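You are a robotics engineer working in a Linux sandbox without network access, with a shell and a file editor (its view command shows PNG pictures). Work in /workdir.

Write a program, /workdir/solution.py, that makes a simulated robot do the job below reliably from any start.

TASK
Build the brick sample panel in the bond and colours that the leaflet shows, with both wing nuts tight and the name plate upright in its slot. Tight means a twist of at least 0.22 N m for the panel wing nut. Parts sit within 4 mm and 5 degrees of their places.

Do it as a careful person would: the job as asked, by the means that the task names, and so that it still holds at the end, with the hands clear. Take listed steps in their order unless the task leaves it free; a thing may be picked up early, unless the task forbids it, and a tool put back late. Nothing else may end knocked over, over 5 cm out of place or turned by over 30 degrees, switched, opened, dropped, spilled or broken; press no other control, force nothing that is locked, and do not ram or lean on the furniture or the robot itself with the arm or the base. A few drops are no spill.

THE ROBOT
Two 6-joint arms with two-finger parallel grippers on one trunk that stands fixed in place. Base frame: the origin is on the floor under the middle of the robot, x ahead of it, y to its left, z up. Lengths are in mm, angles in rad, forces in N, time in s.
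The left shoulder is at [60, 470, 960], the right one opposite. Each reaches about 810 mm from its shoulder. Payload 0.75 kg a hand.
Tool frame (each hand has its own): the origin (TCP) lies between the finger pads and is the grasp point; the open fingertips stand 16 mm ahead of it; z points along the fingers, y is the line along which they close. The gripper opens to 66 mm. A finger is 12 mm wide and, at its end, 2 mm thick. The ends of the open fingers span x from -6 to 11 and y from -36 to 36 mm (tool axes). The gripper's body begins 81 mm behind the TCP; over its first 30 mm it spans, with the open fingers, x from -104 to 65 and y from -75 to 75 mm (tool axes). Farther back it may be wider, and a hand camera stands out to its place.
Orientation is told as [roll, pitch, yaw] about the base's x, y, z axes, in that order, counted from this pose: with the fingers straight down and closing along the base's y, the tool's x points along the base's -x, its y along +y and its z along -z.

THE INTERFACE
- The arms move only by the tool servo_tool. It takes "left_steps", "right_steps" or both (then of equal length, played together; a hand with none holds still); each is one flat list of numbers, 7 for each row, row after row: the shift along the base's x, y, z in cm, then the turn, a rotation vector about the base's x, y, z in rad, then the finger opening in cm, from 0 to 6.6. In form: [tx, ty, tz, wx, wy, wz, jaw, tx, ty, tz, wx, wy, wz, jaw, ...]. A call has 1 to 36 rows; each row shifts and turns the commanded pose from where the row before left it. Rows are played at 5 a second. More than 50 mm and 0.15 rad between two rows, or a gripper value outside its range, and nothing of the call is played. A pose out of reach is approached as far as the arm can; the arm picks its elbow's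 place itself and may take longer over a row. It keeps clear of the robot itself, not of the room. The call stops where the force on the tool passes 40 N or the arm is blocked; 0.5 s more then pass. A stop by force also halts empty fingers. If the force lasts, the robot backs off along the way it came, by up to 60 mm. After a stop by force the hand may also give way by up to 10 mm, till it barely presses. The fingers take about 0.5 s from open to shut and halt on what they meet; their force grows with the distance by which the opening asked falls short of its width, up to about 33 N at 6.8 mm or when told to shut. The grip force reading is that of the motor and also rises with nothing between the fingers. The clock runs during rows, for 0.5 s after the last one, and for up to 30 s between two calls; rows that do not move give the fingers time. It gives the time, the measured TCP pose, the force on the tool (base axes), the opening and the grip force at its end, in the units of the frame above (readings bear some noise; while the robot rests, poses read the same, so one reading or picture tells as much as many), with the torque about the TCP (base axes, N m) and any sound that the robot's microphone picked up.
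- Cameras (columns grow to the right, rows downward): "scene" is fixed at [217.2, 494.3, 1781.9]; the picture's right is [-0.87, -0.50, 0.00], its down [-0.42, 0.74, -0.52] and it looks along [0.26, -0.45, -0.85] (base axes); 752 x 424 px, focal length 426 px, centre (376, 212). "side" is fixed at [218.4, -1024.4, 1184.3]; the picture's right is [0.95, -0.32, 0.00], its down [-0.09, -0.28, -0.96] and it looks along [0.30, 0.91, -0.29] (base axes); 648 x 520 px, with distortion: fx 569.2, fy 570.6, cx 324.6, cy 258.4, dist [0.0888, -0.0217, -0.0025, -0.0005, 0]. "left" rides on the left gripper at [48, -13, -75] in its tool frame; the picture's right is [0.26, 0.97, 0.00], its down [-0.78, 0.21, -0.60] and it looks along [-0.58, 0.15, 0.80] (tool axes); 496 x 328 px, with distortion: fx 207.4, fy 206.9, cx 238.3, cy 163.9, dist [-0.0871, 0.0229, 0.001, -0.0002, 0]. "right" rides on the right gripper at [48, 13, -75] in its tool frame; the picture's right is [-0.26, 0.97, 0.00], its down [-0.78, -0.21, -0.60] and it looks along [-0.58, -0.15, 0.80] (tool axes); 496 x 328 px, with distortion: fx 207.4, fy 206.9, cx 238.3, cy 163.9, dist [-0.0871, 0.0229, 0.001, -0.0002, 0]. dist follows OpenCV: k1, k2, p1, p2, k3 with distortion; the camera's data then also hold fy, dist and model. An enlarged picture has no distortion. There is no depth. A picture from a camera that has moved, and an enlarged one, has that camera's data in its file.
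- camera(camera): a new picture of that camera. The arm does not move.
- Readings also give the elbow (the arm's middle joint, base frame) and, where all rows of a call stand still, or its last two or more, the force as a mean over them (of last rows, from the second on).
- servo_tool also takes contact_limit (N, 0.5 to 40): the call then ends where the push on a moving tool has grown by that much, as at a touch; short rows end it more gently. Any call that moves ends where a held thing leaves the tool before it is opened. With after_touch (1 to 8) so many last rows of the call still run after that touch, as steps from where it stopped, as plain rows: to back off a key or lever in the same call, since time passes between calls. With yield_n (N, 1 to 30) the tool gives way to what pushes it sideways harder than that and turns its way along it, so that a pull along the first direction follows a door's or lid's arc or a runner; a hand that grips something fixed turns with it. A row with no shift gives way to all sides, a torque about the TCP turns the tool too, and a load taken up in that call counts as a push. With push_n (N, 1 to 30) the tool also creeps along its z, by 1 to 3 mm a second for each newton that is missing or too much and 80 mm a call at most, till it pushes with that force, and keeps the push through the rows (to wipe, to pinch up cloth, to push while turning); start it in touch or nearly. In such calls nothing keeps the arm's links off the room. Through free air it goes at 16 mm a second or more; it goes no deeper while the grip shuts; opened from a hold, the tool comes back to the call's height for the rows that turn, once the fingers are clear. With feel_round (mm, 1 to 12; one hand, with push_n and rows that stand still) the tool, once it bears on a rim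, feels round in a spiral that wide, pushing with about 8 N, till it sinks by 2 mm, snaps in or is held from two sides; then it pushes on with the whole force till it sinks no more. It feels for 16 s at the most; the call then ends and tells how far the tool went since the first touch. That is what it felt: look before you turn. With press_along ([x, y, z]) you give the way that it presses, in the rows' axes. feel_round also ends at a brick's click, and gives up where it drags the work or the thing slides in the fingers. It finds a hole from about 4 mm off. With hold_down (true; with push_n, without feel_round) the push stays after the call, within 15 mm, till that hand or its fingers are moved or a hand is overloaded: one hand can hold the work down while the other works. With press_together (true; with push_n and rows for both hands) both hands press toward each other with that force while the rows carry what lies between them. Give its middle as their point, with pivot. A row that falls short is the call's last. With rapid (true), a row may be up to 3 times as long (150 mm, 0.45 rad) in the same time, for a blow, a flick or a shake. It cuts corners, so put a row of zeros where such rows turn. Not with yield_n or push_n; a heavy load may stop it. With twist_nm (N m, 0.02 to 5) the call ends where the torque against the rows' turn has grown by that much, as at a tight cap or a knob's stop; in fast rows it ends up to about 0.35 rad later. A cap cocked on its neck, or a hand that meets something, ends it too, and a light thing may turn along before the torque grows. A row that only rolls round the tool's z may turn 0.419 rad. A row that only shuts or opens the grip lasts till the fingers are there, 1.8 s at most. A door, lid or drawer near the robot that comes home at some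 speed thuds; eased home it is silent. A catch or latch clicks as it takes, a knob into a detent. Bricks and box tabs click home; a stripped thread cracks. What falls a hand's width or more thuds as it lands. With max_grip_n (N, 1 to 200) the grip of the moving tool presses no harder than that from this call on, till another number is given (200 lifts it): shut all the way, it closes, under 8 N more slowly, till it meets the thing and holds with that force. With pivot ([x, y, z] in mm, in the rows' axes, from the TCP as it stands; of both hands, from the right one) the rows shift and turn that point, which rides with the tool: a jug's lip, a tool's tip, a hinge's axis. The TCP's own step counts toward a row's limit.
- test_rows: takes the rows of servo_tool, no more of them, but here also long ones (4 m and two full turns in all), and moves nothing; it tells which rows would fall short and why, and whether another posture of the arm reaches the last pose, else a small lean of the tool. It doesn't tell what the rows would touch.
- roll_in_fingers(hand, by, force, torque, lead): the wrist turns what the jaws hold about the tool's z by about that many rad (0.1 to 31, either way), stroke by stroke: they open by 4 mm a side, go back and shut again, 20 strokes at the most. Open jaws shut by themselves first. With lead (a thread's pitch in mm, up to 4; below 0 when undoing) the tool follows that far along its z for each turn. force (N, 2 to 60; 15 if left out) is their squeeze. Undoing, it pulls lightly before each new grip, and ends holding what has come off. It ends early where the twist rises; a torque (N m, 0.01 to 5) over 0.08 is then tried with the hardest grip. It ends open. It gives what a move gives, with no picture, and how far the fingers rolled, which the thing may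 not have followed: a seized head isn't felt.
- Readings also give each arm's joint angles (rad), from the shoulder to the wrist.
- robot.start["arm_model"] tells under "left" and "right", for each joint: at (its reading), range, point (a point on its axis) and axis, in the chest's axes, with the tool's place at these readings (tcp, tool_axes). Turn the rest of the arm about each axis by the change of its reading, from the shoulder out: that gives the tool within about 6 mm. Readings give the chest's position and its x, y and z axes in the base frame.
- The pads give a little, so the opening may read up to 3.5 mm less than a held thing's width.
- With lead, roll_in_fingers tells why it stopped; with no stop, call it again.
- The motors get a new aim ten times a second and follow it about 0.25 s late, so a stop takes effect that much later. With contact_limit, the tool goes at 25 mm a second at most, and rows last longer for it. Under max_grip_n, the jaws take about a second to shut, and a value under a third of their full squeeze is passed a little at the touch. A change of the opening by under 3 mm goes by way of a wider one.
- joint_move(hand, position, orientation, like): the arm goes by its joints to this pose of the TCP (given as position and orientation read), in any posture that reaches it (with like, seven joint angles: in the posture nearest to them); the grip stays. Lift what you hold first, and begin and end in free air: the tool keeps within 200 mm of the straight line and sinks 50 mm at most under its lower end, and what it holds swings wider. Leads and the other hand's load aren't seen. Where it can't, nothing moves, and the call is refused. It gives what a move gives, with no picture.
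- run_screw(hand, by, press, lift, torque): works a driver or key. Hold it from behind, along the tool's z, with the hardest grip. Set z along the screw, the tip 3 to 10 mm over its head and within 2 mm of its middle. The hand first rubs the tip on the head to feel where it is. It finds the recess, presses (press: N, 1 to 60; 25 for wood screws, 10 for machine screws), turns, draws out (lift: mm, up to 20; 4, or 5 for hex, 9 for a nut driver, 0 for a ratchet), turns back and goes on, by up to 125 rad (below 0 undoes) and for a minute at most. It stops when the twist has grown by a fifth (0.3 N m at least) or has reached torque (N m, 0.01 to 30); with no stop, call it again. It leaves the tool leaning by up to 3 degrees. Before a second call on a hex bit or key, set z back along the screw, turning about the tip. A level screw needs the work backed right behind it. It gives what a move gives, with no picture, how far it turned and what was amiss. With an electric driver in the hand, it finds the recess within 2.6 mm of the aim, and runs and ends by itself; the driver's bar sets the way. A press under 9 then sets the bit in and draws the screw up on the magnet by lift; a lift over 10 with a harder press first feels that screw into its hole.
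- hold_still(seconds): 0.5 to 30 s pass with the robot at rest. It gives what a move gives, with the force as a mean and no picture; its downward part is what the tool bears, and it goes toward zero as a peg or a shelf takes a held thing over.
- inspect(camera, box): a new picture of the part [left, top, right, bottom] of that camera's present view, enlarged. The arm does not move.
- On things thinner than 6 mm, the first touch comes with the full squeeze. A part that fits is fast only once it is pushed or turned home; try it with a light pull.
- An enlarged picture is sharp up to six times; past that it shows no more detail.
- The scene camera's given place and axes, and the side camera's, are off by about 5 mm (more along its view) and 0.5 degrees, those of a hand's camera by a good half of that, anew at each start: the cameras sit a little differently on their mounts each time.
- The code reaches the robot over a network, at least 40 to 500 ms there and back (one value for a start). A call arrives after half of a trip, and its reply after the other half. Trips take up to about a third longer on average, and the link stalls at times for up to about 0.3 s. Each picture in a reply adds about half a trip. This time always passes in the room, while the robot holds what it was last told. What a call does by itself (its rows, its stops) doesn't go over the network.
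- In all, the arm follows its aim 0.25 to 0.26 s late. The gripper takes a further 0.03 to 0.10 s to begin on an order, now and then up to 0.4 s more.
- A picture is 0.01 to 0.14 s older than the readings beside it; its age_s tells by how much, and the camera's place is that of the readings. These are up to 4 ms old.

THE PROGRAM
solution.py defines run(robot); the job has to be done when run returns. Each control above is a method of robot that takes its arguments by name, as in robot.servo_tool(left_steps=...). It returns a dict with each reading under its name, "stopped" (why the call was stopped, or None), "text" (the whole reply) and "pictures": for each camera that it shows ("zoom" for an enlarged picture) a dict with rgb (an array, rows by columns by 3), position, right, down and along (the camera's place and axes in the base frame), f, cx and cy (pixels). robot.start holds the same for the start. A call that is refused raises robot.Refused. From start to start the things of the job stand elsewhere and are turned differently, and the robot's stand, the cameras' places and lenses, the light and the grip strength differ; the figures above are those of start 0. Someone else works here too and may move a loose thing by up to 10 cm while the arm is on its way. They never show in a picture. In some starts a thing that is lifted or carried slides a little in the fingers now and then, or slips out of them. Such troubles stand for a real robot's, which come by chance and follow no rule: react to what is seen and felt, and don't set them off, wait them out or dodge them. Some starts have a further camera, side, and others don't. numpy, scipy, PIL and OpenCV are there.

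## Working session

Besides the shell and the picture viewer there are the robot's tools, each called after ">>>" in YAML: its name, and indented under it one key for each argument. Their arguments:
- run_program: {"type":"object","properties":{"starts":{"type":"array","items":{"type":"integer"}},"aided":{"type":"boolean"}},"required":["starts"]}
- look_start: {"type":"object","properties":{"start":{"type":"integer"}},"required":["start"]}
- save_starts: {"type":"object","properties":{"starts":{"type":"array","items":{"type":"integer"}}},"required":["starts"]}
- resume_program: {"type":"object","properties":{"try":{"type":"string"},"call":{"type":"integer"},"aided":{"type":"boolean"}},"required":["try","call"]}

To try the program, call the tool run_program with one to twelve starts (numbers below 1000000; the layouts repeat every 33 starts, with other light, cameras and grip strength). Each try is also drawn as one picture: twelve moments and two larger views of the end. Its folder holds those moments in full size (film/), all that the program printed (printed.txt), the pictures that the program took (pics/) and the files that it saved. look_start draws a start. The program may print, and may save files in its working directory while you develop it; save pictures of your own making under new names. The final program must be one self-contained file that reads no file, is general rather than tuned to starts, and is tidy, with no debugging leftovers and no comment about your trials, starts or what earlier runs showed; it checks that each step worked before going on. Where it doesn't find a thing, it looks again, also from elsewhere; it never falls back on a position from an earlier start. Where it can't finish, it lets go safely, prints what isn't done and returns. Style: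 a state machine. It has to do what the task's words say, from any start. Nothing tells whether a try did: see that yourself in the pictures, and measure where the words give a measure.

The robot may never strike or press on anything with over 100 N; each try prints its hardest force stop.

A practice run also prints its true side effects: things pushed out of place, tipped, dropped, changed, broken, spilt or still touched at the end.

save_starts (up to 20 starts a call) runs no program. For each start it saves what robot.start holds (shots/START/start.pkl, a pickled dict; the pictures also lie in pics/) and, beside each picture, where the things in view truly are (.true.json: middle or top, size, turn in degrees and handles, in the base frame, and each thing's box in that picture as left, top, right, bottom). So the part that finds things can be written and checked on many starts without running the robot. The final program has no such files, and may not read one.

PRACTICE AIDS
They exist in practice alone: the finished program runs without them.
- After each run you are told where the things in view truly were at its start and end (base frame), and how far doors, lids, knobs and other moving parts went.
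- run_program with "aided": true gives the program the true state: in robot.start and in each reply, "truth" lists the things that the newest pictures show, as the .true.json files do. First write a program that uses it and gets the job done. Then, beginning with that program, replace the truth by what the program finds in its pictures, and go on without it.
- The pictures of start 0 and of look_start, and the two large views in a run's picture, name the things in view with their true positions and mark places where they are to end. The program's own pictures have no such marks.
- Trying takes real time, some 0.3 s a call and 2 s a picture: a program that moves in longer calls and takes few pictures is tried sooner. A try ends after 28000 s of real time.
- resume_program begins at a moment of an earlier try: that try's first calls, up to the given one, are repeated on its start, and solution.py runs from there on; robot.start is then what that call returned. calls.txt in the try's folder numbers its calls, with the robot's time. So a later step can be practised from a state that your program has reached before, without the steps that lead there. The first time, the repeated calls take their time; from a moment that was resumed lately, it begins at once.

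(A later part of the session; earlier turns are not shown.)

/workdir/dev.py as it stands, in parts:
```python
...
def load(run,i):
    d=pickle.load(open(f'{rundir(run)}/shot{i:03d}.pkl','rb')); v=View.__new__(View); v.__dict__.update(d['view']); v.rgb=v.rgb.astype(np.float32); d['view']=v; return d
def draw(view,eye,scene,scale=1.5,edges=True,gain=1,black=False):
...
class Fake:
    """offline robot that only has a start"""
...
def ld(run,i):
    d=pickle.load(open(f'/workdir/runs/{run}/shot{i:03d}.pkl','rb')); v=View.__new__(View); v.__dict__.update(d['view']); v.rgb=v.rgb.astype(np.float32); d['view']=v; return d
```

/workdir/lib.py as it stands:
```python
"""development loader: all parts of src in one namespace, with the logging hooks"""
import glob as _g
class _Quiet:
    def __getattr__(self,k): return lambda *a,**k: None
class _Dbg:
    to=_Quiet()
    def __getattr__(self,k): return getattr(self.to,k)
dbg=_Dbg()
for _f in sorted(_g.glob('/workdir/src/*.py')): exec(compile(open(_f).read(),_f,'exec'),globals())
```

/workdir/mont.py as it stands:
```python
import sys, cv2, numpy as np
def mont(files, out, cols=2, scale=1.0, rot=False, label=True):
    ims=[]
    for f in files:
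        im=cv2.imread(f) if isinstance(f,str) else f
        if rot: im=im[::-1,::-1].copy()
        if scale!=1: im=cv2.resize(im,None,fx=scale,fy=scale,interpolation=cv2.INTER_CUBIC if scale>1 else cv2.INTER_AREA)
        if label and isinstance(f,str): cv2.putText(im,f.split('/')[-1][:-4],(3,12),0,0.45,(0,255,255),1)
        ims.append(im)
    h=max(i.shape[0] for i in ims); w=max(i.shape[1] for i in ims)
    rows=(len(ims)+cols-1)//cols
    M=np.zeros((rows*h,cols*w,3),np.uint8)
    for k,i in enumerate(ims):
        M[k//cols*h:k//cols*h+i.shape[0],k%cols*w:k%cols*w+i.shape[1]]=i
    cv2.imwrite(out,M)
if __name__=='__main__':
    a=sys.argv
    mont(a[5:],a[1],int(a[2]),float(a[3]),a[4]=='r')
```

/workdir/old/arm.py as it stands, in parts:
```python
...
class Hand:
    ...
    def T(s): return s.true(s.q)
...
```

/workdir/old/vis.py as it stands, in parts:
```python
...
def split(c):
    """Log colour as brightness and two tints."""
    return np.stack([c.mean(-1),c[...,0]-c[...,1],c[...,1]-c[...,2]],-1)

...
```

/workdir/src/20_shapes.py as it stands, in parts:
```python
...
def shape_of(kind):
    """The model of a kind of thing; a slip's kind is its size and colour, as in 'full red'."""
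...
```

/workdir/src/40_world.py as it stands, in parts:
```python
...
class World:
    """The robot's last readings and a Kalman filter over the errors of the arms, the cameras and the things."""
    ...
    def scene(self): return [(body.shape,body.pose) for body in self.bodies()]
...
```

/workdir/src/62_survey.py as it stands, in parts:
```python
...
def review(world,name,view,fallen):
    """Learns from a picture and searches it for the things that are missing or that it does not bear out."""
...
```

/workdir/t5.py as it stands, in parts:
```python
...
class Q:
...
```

>>> run_program:
  starts: [38]
  aided: true

```text
start 38: the program ran to its end; ended at 1069 s after 627 calls; force stops 12, the hardest at 63 N; side effects: none; picture: runs/048_start38/film.png
truly, at the start (base frame, mm): brick slip middle [353.0, 342.0, 768.0], turned -83.0 degrees; brick slip middle [432.0, -385.0, 768.0], turned -91.0 degrees; joint rail middle [350.0, 1.0, 746.0], turned -88.0 degrees; half brick slip middle [537.0, 303.0, 768.0], turned -92.0 degrees; brick slip middle [358.0, -388.0, 768.0], turned -81.0 degrees; half brick slip middle [594.0, 298.0, 768.0], turned -83.0 degrees; joint rail middle [412.0, 14.0, 746.0], turned -89.0 degrees; brick slip middle [470.0, 344.0, 768.0], turned -93.0 degrees; brick slip middle [473.0, -402.0, 768.0], turned -92.0 degrees; joint rail middle [466.0, -32.0, 746.0], turned -91.0 degrees; half brick slip middle [539.0, -317.0, 768.0], turned -92.0 degrees; brick slip middle [410.0, 390.0, 768.0], turned -88.0 degrees; half brick slip middle [597.0, -332.0, 768.0], turned -105.0 degrees; joint rail middle [528.0, -23.0, 746.0], turned -93.0 degrees; name plate middle [640.0, 325.0, 768.0], turned -90.0 degrees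; panel wing nut middle [547.0, -470.0, 751.0], turned -108.0 degrees
truly, at the end (base frame, mm): brick slip middle [694.0, 115.0, 753.0], turned -104.0 degrees; brick slip middle [620.0, -113.0, 782.0], turned -90.0 degrees; joint rail middle [620.0, -11.0, 814.0], turned -90.0 degrees; half brick slip middle [621.0, 143.0, 845.0], turned -89.0 degrees; brick slip middle [621.0, -11.0, 845.0], turned -90.0 degrees; half brick slip middle [620.0, -164.0, 845.0], turned -90.0 degrees; joint rail middle [621.0, -9.0, 877.0], turned -90.0 degrees; brick slip middle [620.0, 93.0, 782.0], turned -90.0 degrees; brick slip middle [668.0, -120.0, 770.0], turned -93.0 degrees; joint rail middle [620.0, -11.0, 890.0], turned -90.0 degrees; half brick slip middle [675.0, 127.0, 773.0], turned -79.0 degrees; brick slip middle [410.0, 390.0, 768.0], turned -88.0 degrees; half brick slip middle [616.0, 125.0, 923.0], turned -88.0 degrees; joint rail middle [517.0, -23.0, 746.0], turned -91.0 degrees; name plate middle [640.0, 325.0, 768.0], turned -90.0 degrees; panel wing nut middle [547.0, -470.0, 751.0], turned -108.0 degrees
Trouble: the rail is not between the fingers
Trouble: the rail is not between the fingers
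Trouble: the rail has left the fingers
Trouble: the half buff is not between the fingers
Trouble: the half buff is not between the fingers
Trouble: no half buff can be reached
Trouble: no half buff can be reached
Trouble: no half buff can be reached
Not done: the half buff slip 1 of course 4
Not done: the full red slip 2 of course 4
Not done: the half buff slip 3 of course 4
Not done: the rail on course 4
Not done: the name plate
Not done: the right wing nut
Not done: the left wing nut
```

```bash
cd /workdir; ./lg "^$" | grep -E "MARK|STATE (rec|mend|give|surv|fin)|TROUBLE|Trouble|rel |Error|missing" | cut -c1-150
```

```text
#2 2s STATE survey the full brown slip 1 of course 1
#16 60s missing {}
#44 99s rel [-0.2 -0.3 0.3] [0.0 -0.4 0.1] 0.59
#44 99s MARK  real 243s
#76 141s rel [-0.2 0.6 0.5] [-0.0 -0.5 0.1] 0.46
#76 141s MARK  real 342s
#122 205s rel [0.3 -0.0 -0.3] [-0.1 0.2 0.0] 0.67
#122 205s MARK  real 514s
#147 241s rel [0.1 0.3 -0.3] [-0.0 -0.6 0.1] 0.71
#147 241s MARK  real 609s
#178 287s rel [0.1 -0.4 -0.2] [0.2 1.1 0.2] 0.39
#178 287s MARK  real 738s
#223 352s rel [-0.5 0.3 -0.1] [0.1 0.2 -0.0] 0.55
#223 352s MARK  real 924s
#271 417s rel [0.0 -0.1 -0.3] [0.0 -0.1 -0.1] 0.61
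#271 417s MARK  real 1106s
#295 454s rel [-0.5 0.2 0.2] [0.0 -0.4 0.1] 0.53
#295 454s MARK  real 1175s
#322 493s rel [-0.5 0.7 -0.2] [0.1 -0.2 0.1] 0.53
#322 493s MARK  real 1249s
#340 518s TROUBLE hand,[0,25,50,70]))
    if not 0.85*width-2<hand.gap<(width+20*np.sin(skew))/np.cos(skew)+2.5: raise Trouble(f'the {thing.kind} is not between the fingers')
lib.Trouble: the rail is not between the fingers
#341 518s STATE recover the rail on course 3
#342 519s STATE survey the rail on course 3
#348 531s missing {}
#360 551s TROUBLE hand,[0,25,50,70]))
    if not 0.85*width-2<hand.gap<(width+20*np.sin(skew))/np.cos(skew)+2.5: raise Trouble(f'the {thing.kind} is not between the fingers')
lib.Trouble: the rail is not between the fingers
#361 551s STATE recover the rail on course 3
#362 553s STATE survey the rail on course 3
#368 560s missing {}
#382 581s TROUBLE dir/src/80_job.py", line 36, in fetch
    if has_lost(hand): raise Trouble(f'the {thing.kind} has left the fingers')
lib.Trouble: the rail has left the fingers
#383 581s STATE recover the rail on course 3
#384 583s STATE survey the rail on course 3
#390 590s missing {}
#445 683s rel [-1.3 0.4 0.1] [-0.4 0.0 0.1] 0.27
#445 683s MARK  real 1908s
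#499 759s rel [3.9 -0.4 -0.4] [-0.1 4.3 0.1] 0.11
#499 759s STATE mend the half buff slip 1 of course 4
#505 768s TROUBLE           ~~~~~~~~~~~~~~^^
    if not 0.85*width-2<hand.gap<(width+20*np.sin(skew))/np.cos(skew)+2.5: raise Trouble(f'the {thing.kind} is not between the fingers')
lib.Trouble: the half buff is not between the fingers
#506 768s STATE recover the half buff slip 1 of course 4
#508 771s STATE survey the half buff slip 1 of course 4
#514 780s missing {}
#569 868s rel [3.8 -0.3 -0.4] [-0.0 5.1 0.1] 0.08
#569 868s STATE mend the half buff slip 1 of course 4
#577 879s TROUBLE           ~~~~~~~~~~~~~~^^
    if not 0.85*width-2<hand.gap<(width+20*np.sin(skew))/np.cos(skew)+2.5: raise Trouble(f'the {thing.kind} is not between the fingers')
lib.Trouble: the half buff is not between the fingers
#578 879s STATE recover the half buff slip 1 of course 4
#580 882s STATE survey the half buff slip 1 of course 4
#594 929s missing {'half buff': 1}
#594 929s TROUBLE                                                                  ~~~~~^^
    raise Trouble(f'no {things[0].kind} can be reached')
lib.Trouble: no half buff can be reached
#595 929s STATE recover the half buff slip 1 of course 4
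#595 929s STATE survey the half buff slip 1 of course 4
#609 990s missing {'half buff': 1}
#609 990s TROUBLE                                                                  ~~~~~^^
    raise Trouble(f'no {things[0].kind} can be reached')
lib.Trouble: no half buff can be reached
#610 990s STATE recover the half buff slip 1 of course 4
#610 990s STATE survey the half buff slip 1 of course 4
#624 1052s missing {'half buff': 1}
#624 1052s TROUBLE                                                                  ~~~~~^^
    raise Trouble(f'no {things[0].kind} can be reached')
lib.Trouble: no half buff can be reached
#625 1052s STATE give_up the half buff slip 1 of course 4
#625 1052s STATE finish the half buff slip 1 of course 4
```

View /workdir/runs/048_start38/film.png

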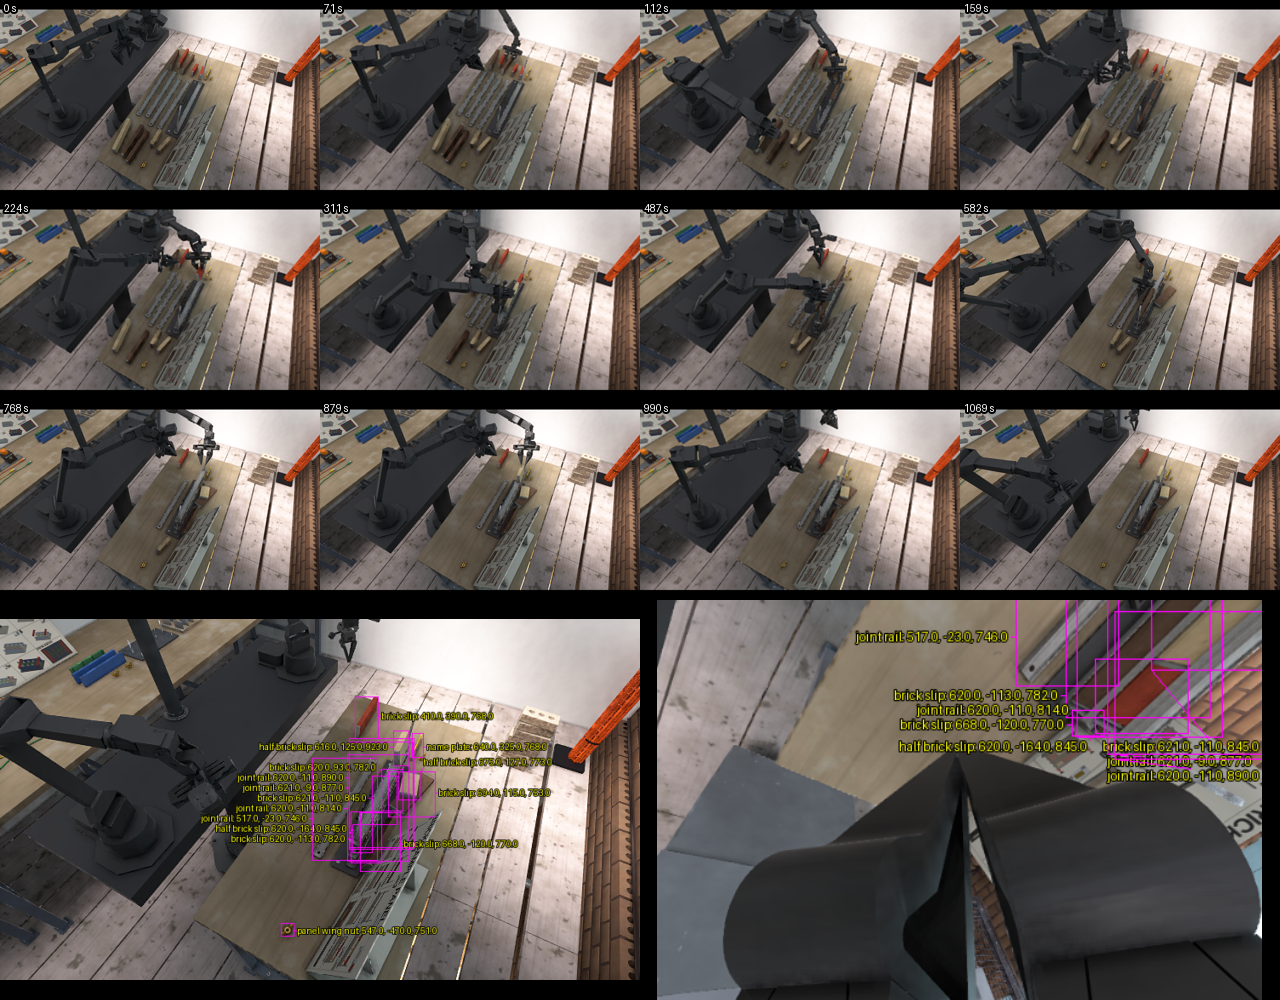

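```bash
cd /workdir; awk -F'[# ]' '$2>=322 && $2<=446' runs/048*/log.txt | grep -vE " look |^ |^$|doubtful|located" | cut -c1-200
```

```text
#322 493s stood full brown est [619.2 -108.7 908.0] yaw 0.4 tilt 0.2 | true [620 -113 908] 0.0 0
#322 493s rel [-0.5 0.7 -0.2] [0.1 -0.2 0.1] 0.53
#322 493s MARK  real 1249s
#322 493s STATE choose the rail on course 3
#322 493s STATE fetch the rail on course 3
#322 493s pick rail left [526.5 -20.2 740.2] z [0.0 -0.5 -0.9] skew 0.0
#324 498s confirm 0.73 grey
#324 498s seen rail est [527.0 -22.0 746.7] yaw -2.5 tilt 0.1 | true [528 -23 746] -3.0 0
#325 500s TEXT ['stopped in row 3 (left hand): the force on the tool passed its limit at 44 N (the readings are from after the stop); the commanded pose is now the measured one']
#328 503s TEXT ['stopped in row 3 (left hand): the force on the tool passed its limit at 53 N (the readings are from after the stop); the commanded pose is now the measured one']
#330 505s TEXT ['stopped in row 3 (left hand): the force on the tool passed its limit at 53 N (the readings are from after the stop); the commanded pose is now the measured one']
#332 508s TEXT ['stopped in row 3 (left hand): the force on the tool passed its limit at 41 N (the readings are from after the stop); the commanded pose is now the measured one']
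#334 510s TEXT ['stopped in row 3 (left hand): the force on the tool passed its limit at 40 N (the readings are from after the stop); the commanded pose is now the measured one']
#336 513s TEXT ['stopped in row 5 (left hand): the force on the tool passed its limit at 50 N (the readings are from after the stop); the commanded pose is now the measured one']
#338 516s TEXT ['stopped in row 4 (left hand): the force on the tool passed its limit at 43 N (the readings are from after the stop); the commanded pose is now the measured one']
#339 516s miss [19.4 -8.9 70.0]
#340 518s TEXT ['heard: thud']
#340 518s shut left [549.1 20.8 825.6] q [0.61 1.06 0.73 0.55 0.98 1.88] F [2.1 -1.9 1.3] M [0.11 -0.06 -0.07] gap 0.0 19.0
#340 518s TROUBLE hand,[0,25,50,70]))
#341 518s snap 123 scene trouble
#341 518s STATE recover the rail on course 3
#342 519s STATE survey the rail on course 3
#348 531s missing {}
#348 531s STATE choose the rail on course 3
#348 531s STATE fetch the rail on course 3
#348 531s pick rail left [527.2 -21.4 740.3] z [0.0 -0.5 -0.9] skew 0.0
#350 538s confirm 0.72 grey
#350 538s seen rail est [527.0 -21.6 746.9] yaw -2.4 tilt 0.1 | true [528 -23 746] -3.0 0
#356 546s TEXT ['stopped in row 4 (left hand): the force on the tool passed its limit at 44 N (the readings are from after the stop); the commanded pose is now the measured one']
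#358 549s TEXT ['stopped in row 2 (left hand): the force on the tool passed its limit at 42 N (the readings are from after the stop); the commanded pose is now the measured one']
#359 550s miss [4.8 2.7 15.7]
#360 551s shut left [534.9 30.8 772.5] q [0.61 1.13 0.75 0.56 0.98 1.95] F [-8.0 5.0 0.2] M [-0.08 -0.12 0.16] gap 0.0 17.8
#360 551s TROUBLE hand,[0,25,50,70]))
#361 551s snap 127 scene trouble
#361 551s STATE recover the rail on course 3
#362 553s STATE survey the rail on course 3
#368 560s missing {}
#368 560s STATE choose the rail on course 3
#368 560s STATE fetch the rail on course 3
#368 560s pick rail left [527.1 -21.2 740.5] z [0.0 -0.5 -0.9] skew 0.0
#370 568s confirm 0.73 grey
#370 568s seen rail est [527.2 -21.8 747.1] yaw -2.4 tilt 0.1 | true [528 -23 746] -3.0 0
#377 576s TEXT ['stopped in row 3 (left hand): the force on the tool passed its limit at 42 N (the readings are from after the stop); the commanded pose is now the measured one']
#379 578s miss [4.6 0.4 10.3]
#380 579s shut left [534.6 29.1 766.9] q [0.61 1.15 0.73 0.56 0.99 1.94] F [-20.6 15.6 15.5] M [-0.52 -2.79 2.19] gap 26.4 28.2
#381 580s TEXT ['stopped in row 3 (left hand): the held thing left the tool; the commanded pose is now the measured one']
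#382 581s TROUBLE dir/src/80_job.py", line 36, in fetch
#383 581s snap 131 scene trouble
#383 581s STATE recover the rail on course 3
#384 583s STATE survey the rail on course 3
#390 590s found leaflet [653.8 -318.7 739.9] -4.76 43.06
#390 590s found rail [515.7 -19.4 740.0] -0.2 27.34
#390 590s found rail [464.5 -28.7 740.0] -0.77 24.49
#390 590s missing {}
#390 590s STATE choose the rail on course 3
#390 590s STATE fetch the rail on course 3
#390 590s pick rail left [464.3 -28.9 740.0] z [0.0 -0.5 -0.9] skew 0.0
#392 620s confirm 0.7 grey
#392 620s seen rail est [465.0 -29.5 746.5] yaw -0.9 tilt 0.0 | true [466 -32 746] -1.0 0
#398 627s miss [2.4 0.1 2.3]
#399 628s shut left [467.3 20.9 758.0] q [0.70 0.95 1.16 0.63 0.75 1.85] F [6.3 -4.5 -0.3] M [-0.02 0.05 -0.03] gap 26.7 27.4
#407 637s shown rail est [479.0 -22.6 970.8] yaw -0.1 tilt 0.8 | true [480 -25 971] -1.0 1
#415 648s miss [-0.5 0.8 2.7]
#417 649s shut right [478.3 -22.1 977.8] q [1.00 0.60 1.70 -2.23 0.98 0.94] F [0.6 1.6 1.2] M [-0.08 0.08 0.01] gap 12.5 28.4
#421 652s taken rail est [479.1 -22.5 978.3] yaw 0.0 tilt 1.6 | true [480 -25 978] -1.0 1
#421 652s STATE fit the rail on course 3
#427 663s holes [-6.5 1.8 37.3 -1.4 1.9 45.1]
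#432 668s holes [-2.0 1.9 12.2 0.7 2.0 22.9]
#437 674s holes [-0.6 0.4 -6.4 0.2 0.7 8.6]
#440 676s holes [0.1 0.7 -13.1 0.4 0.7 -8.1]
#441 679s low right [618.6 -6.3 981.1] q [0.79 0.87 1.13 -2.24 0.64 0.79] F [0.2 0.5 -0.9] M [-0.04 0.13 0.06] gap 12.5 28.1
#441 679s  rail est [619.2 -6.2 981.0] yaw 0.4 tilt 0.4 | true [620 -10 980] 0.0 1
#443 683s STATE check the rail on course 3
#445 683s seated rail est [617.5 -6.3 939.5] yaw 0.4 tilt 0.3 | true [620 -10 890] 0.0 0
#445 683s rel [-1.3 0.4 0.1] [-0.4 0.0 0.1] 0.27
#445 683s MARK  real 1908s
#445 683s STATE choose the half buff slip 1 of course 4
#445 683s STATE fetch the half buff slip 1 of course 4
#445 683s left lean 12.0
#445 683s right lean inf
#445 683s pick half buff right [539.4 -313.9 739.9] z [0.0 0.0 -1.0] skew 0.0
```

```bash
cd /workdir; awk -F'[# ]' '$2<=16' runs/048*/log.txt | cut -c1-260; grep -nE "pick rail|doubtful" runs/048*/log.txt | cut -c1-220;  awk -F'[# ]' '$2>=322 && $2<=342' runs/048*/log.txt | grep look | cut -c1-150; python3 - <<'E'
from dev import *
for i in (2,30,60,100,121,122):
    d=load('048',i); print(i,d['n'],[T[:3,3].round(0) for k,T in d['scene'] if k=='rail'])
E
```

```text
#0 0s STATE start the full brown slip 1 of course 1
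#0 0s look 0 left q0.76 n29 x1.3 hand[0.0 0.0 0.0][0.0 0.0 0.0]
#1 1s look 1 right q0.73 n34 x3.7 hand[0.0 0.0 0.0][0.0 0.0 0.0]
#2 2s STATE survey the full brown slip 1 of course 1
#8 10s look 2 scene q0.00 n0 x0.0
#8 10s doubtful
#8 10s found base [621.4 -7.7 740.0] 0.04 71.11
#8 10s found leaflet [645.8 -321.9 740.0] -2.46 44.71
#8 10s found rail [349.5 3.8 740.0] 1.81 27.6
#8 10s found rail [528.1 -20.5 740.0] -2.43 23.83
#8 10s found rail [412.1 17.1 740.0] 0.48 23.16
#8 10s found rail [660.9 -312.0 740.0] -2.55 14.99
#8 10s found full red [409.5 394.9 740.0] 1.84 16.53
#8 10s found full buff [358.4 -386.8 740.0] 9.62 14.87
#8 10s found full brown [469.3 347.7 740.0] -3.2 13.29
#8 10s found full brown [352.6 346.8 740.0] 7.25 13.16
#8 10s found full brown [432.7 -383.7 740.0] -0.43 11.14
#8 10s found full brown [474.6 -400.9 740.0] -2.25 12.71
#8 10s found half red [537.6 306.8 740.0] -1.57 11.06
#8 10s found half buff [539.6 -315.4 740.0] -1.53 6.86
#8 10s found half buff [598.1 -330.5 740.0] -14.86 6.24
#8 10s found half red [594.6 299.2 740.0] 7.72 4.63
#8 10s found plate [640.6 332.3 740.0] -0.14 7.31
#8 10s found nut [672.9 295.2 740.0] -22.48 6.94
#8 10s found nut [548.6 -468.8 740.0] -18.51 4.88
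#8 10s look 3 scene q0.55 n1256 x0.6
#10 46s look 4 left q0.60 n273 x1.6 hand[-0.2 5.0 -3.1][1.6 0.5 0.5]
#10 46s doubtful
#12 50s look 5 left q0.57 n271 x1.5 hand[-1.1 -2.2 1.8][-0.1 -0.2 -0.2]
#12 50s doubtful
#14 57s look 6 right q0.43 n282 x1.9 hand[2.4 0.0 3.0][-0.7 -0.6 0.4]
#14 57s doubtful
#16 60s look 7 right q0.55 n313 x2.4 hand[0.4 3.8 2.1][-0.0 -1.1 0.2]
#16 60s doubtful
#16 60s missing {}
#16 60s STATE choose the full brown slip 1 of course 1
#16 60s STATE fetch the full brown slip 1 of course 1
#16 60s left lean 14.0
#16 60s right lean inf
#16 60s pick full brown left [469.2 344.0 740.0] z [0.0 -0.3 -0.9] skew 0.0
              ~~~~~^^^^^^^^^^^^^^^^^^^^^^^^^^^^^^^^^^^^^^^^^^^^^^^^^^^^^^^^^^^^^^^^^^^^^^^^^^^^^^^^
  File "/workdir/src/65_handling.py", line 117, in fetch
    pick(hand,thing,grip)
    ~~~~^^^^^^^^^^^^^^^^^
  File "/workdir/src/65_handling.py", line 68, in pick
    poses=shut_on(hand,thing,grip)
  File "/workdir/src/65_handling.py", line 27, in shut_on
    if not 0.85*width-2<hand.gap<(width+20*np.sin(skew))/np.cos(skew)+2.5: raise Trouble(f'the {thing.kind} is not between the fingers')
                                                                           ^^^^^^^^^^^^^^^^^^^^^^^^^^^^^^^^^^^^^^^^^^^^^^^^^^^^^^^^^^^^^

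              ~~~~~^^^^^^^^^^^^^^^^^^^^^^^^^^^^^^^^^^^^^^^^^^^^^^^^^^^^^^^^^^^^^^^^^^^^^^^^^^^^^^^^
  File "/workdir/src/65_handling.py", line 117, in fetch
    pick(hand,thing,grip)
    ~~~~^^^^^^^^^^^^^^^^^
  File "/workdir/src/65_handling.py", line 68, in pick
    poses=shut_on(hand,thing,grip)
  File "/workdir/src/65_handling.py", line 27, in shut_on
    if not 0.85*width-2<hand.gap<(width+20*np.sin(skew))/np.cos(skew)+2.5: raise Trouble(f'the {thing.kind} is not between the fingers')
                                                                           ^^^^^^^^^^^^^^^^^^^^^^^^^^^^^^^^^^^^^^^^^^^^^^^^^^^^^^^^^^^^^

    self.step.fetch()
    ~~~~~~~~~~~~~~~^^
  File "/workdir/src/72_rails.py", line 50, in fetch
    self.part=fetch(giver,nearest,rail_grips(giver,[40]),lambda hand:rail_grips(hand,[0,25,50,70]))
              ~~~~~^^^^^^^^^^^^^^^^^^^^^^^^^^^^^^^^^^^^^^^^^^^^^^^^^^^^^^^^^^^^^^^^^^^^^^^^^^^^^^^^
  File "/workdir/src/65_handling.py", line 117, in fetch
    pick(hand,thing,grip)
    ~~~~^^^^^^^^^^^^^^^^^
  File "/workdir/src/65_handling.py", line 72, in pick
    if has_lost(hand): raise Trouble(f'the {thing.kind} has left the fingers')
                       ^^^^^^^^^^^^^^^^^^^^^^^^^^^^^^^^^^^^^^^^^^^^^^^^^^^^^^^

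  File "/workdir/src/70_slips.py", line 114, in mend
    hand.move(held@grip,step=4,touch=True); slip.put(hand.pose@inverse(grip),doubt_of(1,1)); shut_on(hand,slip,grip)
                                                                                             ~~~~~~~^^^^^^^^^^^^^^^^
  File "/workdir/src/65_handling.py", line 27, in shut_on
    if not 0.85*width-2<hand.gap<(width+20*np.sin(skew))/np.cos(skew)+2.5: raise Trouble(f'the {thing.kind} is not between the fingers')
                                                                           ^^^^^^^^^^^^^^^^^^^^^^^^^^^^^^^^^^^^^^^^^^^^^^^^^^^^^^^^^^^^^

  File "/workdir/src/70_slips.py", line 114, in mend
    hand.move(held@grip,step=4,touch=True); slip.put(hand.pose@inverse(grip),doubt_of(1,1)); shut_on(hand,slip,grip)
                                                                                             ~~~~~~~^^^^^^^^^^^^^^^^
  File "/workdir/src/65_handling.py", line 27, in shut_on
    if not 0.85*width-2<hand.gap<(width+20*np.sin(skew))/np.cos(skew)+2.5: raise Trouble(f'the {thing.kind} is not between the fingers')
                                                                           ^^^^^^^^^^^^^^^^^^^^^^^^^^^^^^^^^^^^^^^^^^^^^^^^^^^^^^^^^^^^^

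  File "/workdir/src/80_job.py", line 36, in fetch
    self.step.fetch()
    ~~~~~~~~~~~~~~~^^
  File "/workdir/src/70_slips.py", line 54, in fetch
    self.part=fetch(self.hand,things,grips,slip_grips)
              ~~~~~^^^^^^^^^^^^^^^^^^^^^^^^^^^^^^^^^^^
  File "/workdir/src/65_handling.py", line 119, in fetch
    giver,thing,grip=way_to_bring(hand.world,things,any_grips); pick(giver,thing,grip)
                     ~~~~~~~~~~~~^^^^^^^^^^^^^^^^^^^^^^^^^^^^^
  File "/workdir/src/65_handling.py", line 133, in way_to_bring
    raise Trouble(f'no {things[0].kind} can be reached')

  File "/workdir/src/80_job.py", line 36, in fetch
    self.step.fetch()
    ~~~~~~~~~~~~~~~^^
  File "/workdir/src/70_slips.py", line 54, in fetch
    self.part=fetch(self.hand,things,grips,slip_grips)
              ~~~~~^^^^^^^^^^^^^^^^^^^^^^^^^^^^^^^^^^^
  File "/workdir/src/65_handling.py", line 119, in fetch
    giver,thing,grip=way_to_bring(hand.world,things,any_grips); pick(giver,thing,grip)
                     ~~~~~~~~~~~~^^^^^^^^^^^^^^^^^^^^^^^^^^^^^
  File "/workdir/src/65_handling.py", line 133, in way_to_bring
    raise Trouble(f'no {things[0].kind} can be reached')

  File "/workdir/src/80_job.py", line 36, in fetch
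    self.step.fetch()
    ~~~~~~~~~~~~~~~^^
  File "/workdir/src/70_slips.py", line 54, in fetch
    self.part=fetch(self.hand,things,grips,slip_grips)
              ~~~~~^^^^^^^^^^^^^^^^^^^^^^^^^^^^^^^^^^^
  File "/workdir/src/65_handling.py", line 119, in fetch
    giver,thing,grip=way_to_bring(hand.world,things,any_grips); pick(giver,thing,grip)
                     ~~~~~~~~~~~~^^^^^^^^^^^^^^^^^^^^^^^^^^^^^
  File "/workdir/src/65_handling.py", line 133, in way_to_bring
    raise Trouble(f'no {things[0].kind} can be reached')

6:#8 10s doubtful
28:#10 46s doubtful
30:#12 50s doubtful
32:#14 57s doubtful
34:#16 60s doubtful
111:#76 141s pick rail left [347.7 3.3 740.0] z [0.0 -0.5 -0.9] skew 0.0
269:#223 352s pick rail left [410.2 16.9 740.1] z [0.0 -0.5 -0.9] skew 0.0
374:#322 493s pick rail left [526.5 -20.2 740.2] z [0.0 -0.5 -0.9] skew 0.0
406:#348 531s doubtful
410:#348 531s pick rail left [527.2 -21.4 740.3] z [0.0 -0.5 -0.9] skew 0.0
436:#368 560s doubtful
440:#368 560s pick rail left [527.1 -21.2 740.5] z [0.0 -0.5 -0.9] skew 0.0
468:#390 590s doubtful ('leaflet', '0.14', 'grey') ('rail', '0.13', 'table')
476:#390 590s pick rail left [464.3 -28.9 740.0] z [0.0 -0.5 -0.9] skew 0.0
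584:#514 780s doubtful ('half buff', '0.05', 'table')
656:#586 890s doubtful ('half buff', '0.06', 'table')
658:#588 904s doubtful
660:#590 911s doubtful
662:#592 922s doubtful
664:#594 929s doubtful
690:#601 951s doubtful
692:#603 966s doubtful
694:#605 973s doubtful
696:#607 983s doubtful
698:#609 990s doubtful
724:#616 1012s doubtful
726:#618 1027s doubtful
728:#620 1034s doubtful
730:#622 1045s doubtful
732:#624 1052s doubtful
#322 493s look 120 right q0.50 n440 x2.6 hand[-0.3 0.5 0.6][-0.0 -0.1 0.0]
#324 498s look 121 left q0.56 n260 x1.8 hand[0.5 0.7 -0.6][0.2 -0.2 -0.1]
#327 501s look 122 left q0.57 n283 x1.0 hand[0.0 -0.0 -0.5][0.0 -0.0 -0.0]
2 8 []
30 78 [array([347.,   1., 740.]), array([526., -20., 741.]), array([410.,  17., 740.]), array([ 660., -310.,  740.])]
60 160 [array([618.,  -6., 807.]), array([526., -20., 740.]), array([410.,  17., 740.]), array([ 661., -310.,  740.])]
100 270 [array([618.,  -6., 808.]), array([526., -20., 740.]), array([618.,  -6., 870.]), array([ 661., -310.,  741.])]
121 324 [array([618.,  -7., 808.]), array([527., -22., 740.]), array([618.,  -7., 870.]), array([ 661., -310.,  741.])]
122 327 [array([618.,  -7., 808.]), array([527., -22., 740.]), array([618.,  -7., 870.]), array([ 661., -310.,  741.])]
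```

```bash
cd /workdir; cat t5.py; cat src/30_vision.py | sed -n 60,140p; head -30 runs/048*/calls.txt | cut -c1-150
```

```text
from dev import *
import sys
from mont import mont
class Q:
    def __getattr__(s,k): return lambda *a,**k:None
    def say(s,*a):
        if a[0]!='found' or s.v: print('    ',*[f1(x) if isinstance(x,np.ndarray) else round(x,2) if isinstance(x,float) else x for x in a])
    def learnt(s,w,name,view,start,q,n,x): print(f'    {name} q{q:.2f} n{n} x{x:.1f} lowest',[f'{t.kind}{t.match:.2f}' for t in sorted([t for t in w.things if t.match is not None],key=lambda t:t.match)[:3]])
dbg.to=Q()
for n in map(int,sys.argv[1:]):
    run=f'042_start{n}'; w=World(Fake(n)); t0=time.time(); ref=ld(run,8)['scene']; print('start',n); ims=[]
    for i in (0,1): d=ld(run,i); w.readings=d['r']; w.learn(d['cam'],d['view'],w.hands[d['cam']].fingers)
    for h in w.hands.values(): h.jaw=0
    for i in (2,4,5,6,7):
        d=ld(run,i); w.readings=d['r']; dbg.to.v=i>2; review(w,d['cam'],d['view'],False)
        E=[]
        for t in w.things:
            c=[(norm(T[:2,3]-t.pose[:2,3]),k,T) for k,T in ref if family(k)==family(t.kind) and k not in('table','platform','leaflet')]
            if c and not (t.kind=='nut' and t.pose[1,3]>0):
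                e,k,T=min(c,key=lambda c:c[0]); E.append(t.pose[:2,3]-T[:2,3])
                if k!=t.kind or e>25: print('  WRONG',t.kind,t.pose[:3,3],k,e)
        E=np.array(E); print(f'  {i} missing',dict(missing(w)),'mean',f1(E.mean(0)),'spread',f1(E.std(0)),'max',f1(np.abs(E-E.mean(0)).max(0)),'sd',f1(np.sqrt(np.diag(w.cov)[w.base.slot][:2])),f'{time.time()-t0:.0f}s',flush=True)
        if i>2: ims.append(draw(d['view'],w.cameras[d['cam']].pose,w.scene(),1)[::-1,::-1])
    mont(ims,f'v/m{n}.png',4)
    for wall in ([0,0,1,-15],[1,0,-view.low[0],0],[-1,0,view.high[0],0],[0,1,-view.low[1],0],[0,-1,view.high[1],0]):
        a,b=A@wall[:3]+wall[3],B@wall[:3]+wall[3]; t=a/np.where(a==b,1e-9,a-b)
        first=np.where(a<0,np.maximum(first,np.where(b<0,2,t)),first); last=np.where(b<0,np.minimum(last,t),last)
    keep=(front1|front2|bar)&(last>first)&(table[:,13]>0)
    return table[keep],(A+(B-A)*first[:,None])[keep],(A+(B-A)*last[:,None])[keep]

class Pieces:
    """Short visible pieces of the wanted things' edges, with the paints that the models have on their two sides."""
    def __init__(self,view,eye,scene,wanted,length=12):
        table,A,B=edges_in_view(view,eye,scene,wanted)
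        a,b=A[:,:2]/A[:,2:],B[:,:2]/B[:,2:]; size=norm(b-a)*view.f[0]
        count=np.where(size>1.5,np.maximum(1,np.round(size/length)),0).astype(int); e=np.repeat(np.arange(len(table)),count)
        along=(np.arange(len(e))-np.repeat(np.cumsum(count)-count,count)+0.5)/count[e]
        middle=a[e]+(b-a)[e]*along[:,None]; half=(b-a)[e]/count[e,None]*0.4; z=1/((1-along)/A[e,2]+along/B[e,2])
        across=unit(np.column_stack([-half[:,1],half[:,0]])); aside=2*across/view.f[0]
        probes=np.stack([middle-half,middle+half,middle-aside,middle+aside]).reshape(-1,2)
        depth,paint,owner=(found.reshape(4,-1) for found in cast(scene,eye[:3,3],np.column_stack([probes,np.ones(len(probes))])@eye[:3,:3].T))
        slack=2+np.abs(z*z*(1/B[e,2]-1/A[e,2]))/count[e]*0.5+0.01*z; foreign=owner[2:]!=table[e,16]
        sides=np.where(table[e,14:15]>=0,table[e,14:16],paint[2:].T).astype(int)
        keep=(depth[:2]>z-slack).all(0)&view.inside(view.pixel(middle),3)&~(sides==PAINT['black']).all(1)
        keep&=~(foreign&((paint[2:]==PAINT['black'])|(depth[2:]<0.9*z-slack-12))).any(0)
        self.view,self.eye,self.middle,self.half,self.across,self.sides=view,eye,middle[keep],half[keep],across[keep],sides[keep]
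        self.depth,self.owner,self.edge=z[keep],table[e,16][keep].astype(int),table[e,17][keep].astype(int)
        self.weight=(table[e,13]*np.minimum(1,size[e]/count[e]/length)**0.5)[keep]
        self.points=apply(eye,np.column_stack([self.middle,np.ones(len(self.depth))])*self.depth[:,None])
    def __len__(self): return len(self.depth)
    def response(self,centre=np.zeros(3)):
        """By how many pixels each piece moves across itself for a small shift and turn about centre."""
        push=np.column_stack([self.across,-(self.across*self.middle).sum(1)])*self.view.f[0]/self.depth[:,None]@self.eye[:3,:3].T
        return np.hstack([push,np.cross(self.points-centre,push)])
    def steps(self,reach,count):
        """The best fitting steps in colour across each piece: their offsets in pixels and their merits."""
        view=self.view; offsets=np.arange(-reach-4,reach+5)
        across=offsets[:,None,None]*self.across[:,None,None]/view.f[0]
        pixels=view.pixel(self.middle[:,None,None]+across+np.linspace(-1,1,5)[:,None]*self.half[:,None,None])
        profile=view.sample(pixels).mean(2); slope=gaussian_filter1d(profile,0.9,axis=1,order=1); level=gaussian_filter1d(profile,4,axis=1)+15
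        light=(slope*unit(level)).sum(-1); strength=np.sqrt(light**2+9*norm(slope-light[...,None]*unit(level))**2)/norm(level)
        shades=tints(np.log(profile+10)); seen=shades[:,6:-2]-shades[:,2:-6]
        expected=tints(LOG_COLOURS[self.sides[:,1]]-LOG_COLOURS[self.sides[:,0]])
        unknown=(self.sides==PAINT['unknown']).any(1)&(self.sides!=PAINT['black']).all(1)
        sure=np.where(unknown,0,np.clip(norm(expected)/0.25-0.3,0,1))[:,None]
        fit=sure*np.clip(1.1*(unit(seen)*unit(expected)[:,None]).sum(-1)+0.2,0.03,1)+(1-sure)*0.6
        a,b,c=strength[:,3:-5],strength[:,4:-4],strength[:,5:-3]
        peak=(b>a)&(b>=c)&view.inside(pixels[:,4:-4,2],1)
        merit=peak*fit*b*b/(b*b+0.03**2)*(0.7+0.3*np.minimum(b/0.15,1))
        at=offsets[4:-4]+np.clip(0.5*(a-c)/np.minimum(a-2*b+c,-1e-9),-0.5,0.5); best=np.argsort(-merit,axis=1)[:,:count]
        return np.take_along_axis(at,best,1),np.take_along_axis(merit,best,1)

def tints(log_colour):
    """A log colour as its brightness, which counts less, and two tints."""
    return np.stack([0.45*log_colour.mean(-1),log_colour[...,0]-log_colour[...,1],log_colour[...,1]-log_colour[...,2]],-1)
def matches(at,merit,moved=0.,width=0.9):
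    """How well each piece lies on a step after it has moved."""
    return (merit*np.exp(-0.5*((at-np.asarray(moved)[...,None])/width)**2)).max(-1)
def fit(J,at,merit,weight,prior,widths,starts=1):
    """The x, unit normal about prior, that moves the pieces by J x onto steps, and its information matrix."""
    size=J.shape[1]; X=np.zeros((1,size))
    if starts>1:
        random=np.random.default_rng(0)
        X=np.vstack([X,prior+random.standard_normal((60*starts,size))*random.uniform(0.3,1.3,(60*starts,1))])
        reach=int(np.abs(at).max())+3; some=random.random(len(J))<250/len(J)
        table=matches(at[some],merit[some],np.arange(-reach,reach+1.)[:,None],widths[0]); table=(table-table.mean(0))*weight[some]
        score=table[np.clip(np.rint(X@J[some].T).astype(int)+reach,0,2*reach),np.arange(some.sum())].sum(1)
        X=X[np.r_[0,np.argsort(-score)[:starts-1]]]
    for width in widths:
        miss=at-(X@J.T)[:,:,None]; share=merit*np.exp(-0.5*(miss/width)**2); total=share.sum(2)
        gain=weight/(total+0.12)/(width**2+0.3)/3
        information=(J.T*(total*gain)[:,None])@J+np.eye(size)
        X=X+np.linalg.solve(information,(((share*miss).sum(2)*gain)@J+prior-X)[...,None])[...,0]
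    best=np.argmax(matches(at,merit,X@J.T,max(widths[-1],0.9))@weight-0.5*norm(X-prior)**2)
    return X[best],information[best]
def agreement(view,eye,scene,number,doubt):
    """How much a picture speaks for one thing of a scene that may move within its doubt, its mean match, and its pose then."""
    T=scene[number][1]; pieces=Pieces(view,eye,scene,[number])
    if len(pieces)<4: return 0.,0.,T
    J=pieces.response()@adjoint(T)*doubt; spread=np.percentile(norm(J),90); at,merit=pieces.steps(int(np.clip(2.5*spread+2,4,30)),5)
    x,_=fit(J,at,merit,pieces.weight,np.zeros(6),[2,1.5,1.2,0.9,0.8],6 if spread>1.5 else 1); move=x*doubt
    match=np.average(matches(at,merit,J@x),weights=pieces.weight)
    return (match-0.22)*pieces.weight.sum()-0.25*x@x,match,T@frame(rotation(move[3:]),move[:3])
1 1.0 s joint_move
2 1.9 s joint_move
3 6.0 s servo_tool
4 10.3 s servo_tool
5 10.6 s inspect
6 10.8 s inspect
7 11.1 s inspect
8 11.4 s inspect
9 46.5 s servo_tool
10 46.7 s camera
11 50.3 s servo_tool
12 50.4 s camera
13 57.0 s servo_tool
14 57.3 s camera
15 60.5 s servo_tool
16 60.7 s camera
17 65.2 s servo_tool
18 65.4 s camera
19 67.1 s servo_tool
20 67.3 s camera
21 68.7 s servo_tool
22 69.8 s servo_tool
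23 71.3 s servo_tool
24 72.4 s servo_tool
25 74.0 s servo_tool
26 78.4 s servo_tool
27 81.7 s servo_tool
28 82.9 s hold_still
29 84.0 s hold_still
30 85.2 s hold_still
```

```bash
cd /workdir; cat > t11.py <<'E'
from dev import *
import sys
from mont import mont
exec(open('t5.py').read().split("dbg.to=Q()")[0].split("from mont import mont")[1]); dbg.to=Q(); dbg.to.v=True
class R: pass
run=sys.argv[1]; ds=[ld(run,i) for i in range(8)]
r=Fake(0); w=World(r)
for k,d in (('left',ds[0]),('right',ds[1])): w.lenses[k]=d['view']
w.cameras['scene'].offset=ds[2]['eye']; w.readings=ds[2]['r']
for h in w.hands.values(): h.jaw=0
ag=lib.agreement
def spy(view,eye,scene,number,doubt):
    out=ag(view,eye,scene,number,doubt)
    if scene[number][0] is shape_of('rail') and abs(out[2][0,3]-466)<15: print('   rail',out[2][:3,3],round(out[0],1),round(out[1],2))
    return out
lib.agreement=spy
ho=lib.hue_of
def spy2(view,eye,scene,number):
    out=ho(view,eye,scene,number)
    if scene[number][0] is shape_of('rail') and abs(scene[number][1][0,3]-466)<15: print('   hue',scene[number][1][:3,3],out)
    return out
lib.hue_of=spy2
t=time.time(); review(w,'scene',ds[2]['view'],False); print(time.time()-t)
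im=draw(ds[2]['view'],w.cameras['scene'].pose,w.scene(),1.0,gain=1.5); cv2.imwrite('v/a.png',im)
E
OMP_NUM_THREADS=1 python3 t11.py 048_start38 2>&1 | grep -vE "full|half"
```

```text
    scene q0.00 n0 x0.0 lowest []
     doubtful
     found base [621.5 -7.7 740.0] 0.04 71.16
     found leaflet [645.8 -321.9 740.0] -2.46 44.82
   hue [470.  -27.5 740. ] grey
   rail [466.85 -27.86 740.01] 15.8 0.42
   hue [465.  -62.5 740. ] grey
   rail [465.79 -61.31 740.  ] 12.1 0.36
   hue [470.  -72.5 740. ] grey
   rail [466.33 -72.46 740.01] 2.9 0.27
   hue [470.   -2.5 740. ] grey
   rail [467.74  -2.49 740.  ] 4.7 0.28
   hue [470.  137.5 740. ] grey
   rail [470.24 137.23 740.  ] 4.3 0.28
   hue [470.   37.5 740. ] grey
   rail [467.53  37.03 740.  ] 5.8 0.3
     found rail [528.1 -20.5 740.0] -2.44 24.01
     found rail [349.5 3.8 740.0] 1.82 27.19
     found rail [412.1 17.1 740.0] 0.48 23.25
     found rail [660.9 -312.0 740.0] -2.55 15.11
     found plate [640.6 332.3 740.0] -0.15 7.33
     found nut [672.9 295.2 740.0] -22.49 6.93
     found nut [548.6 -468.8 740.0] -18.62 4.81
46.46932911872864
```

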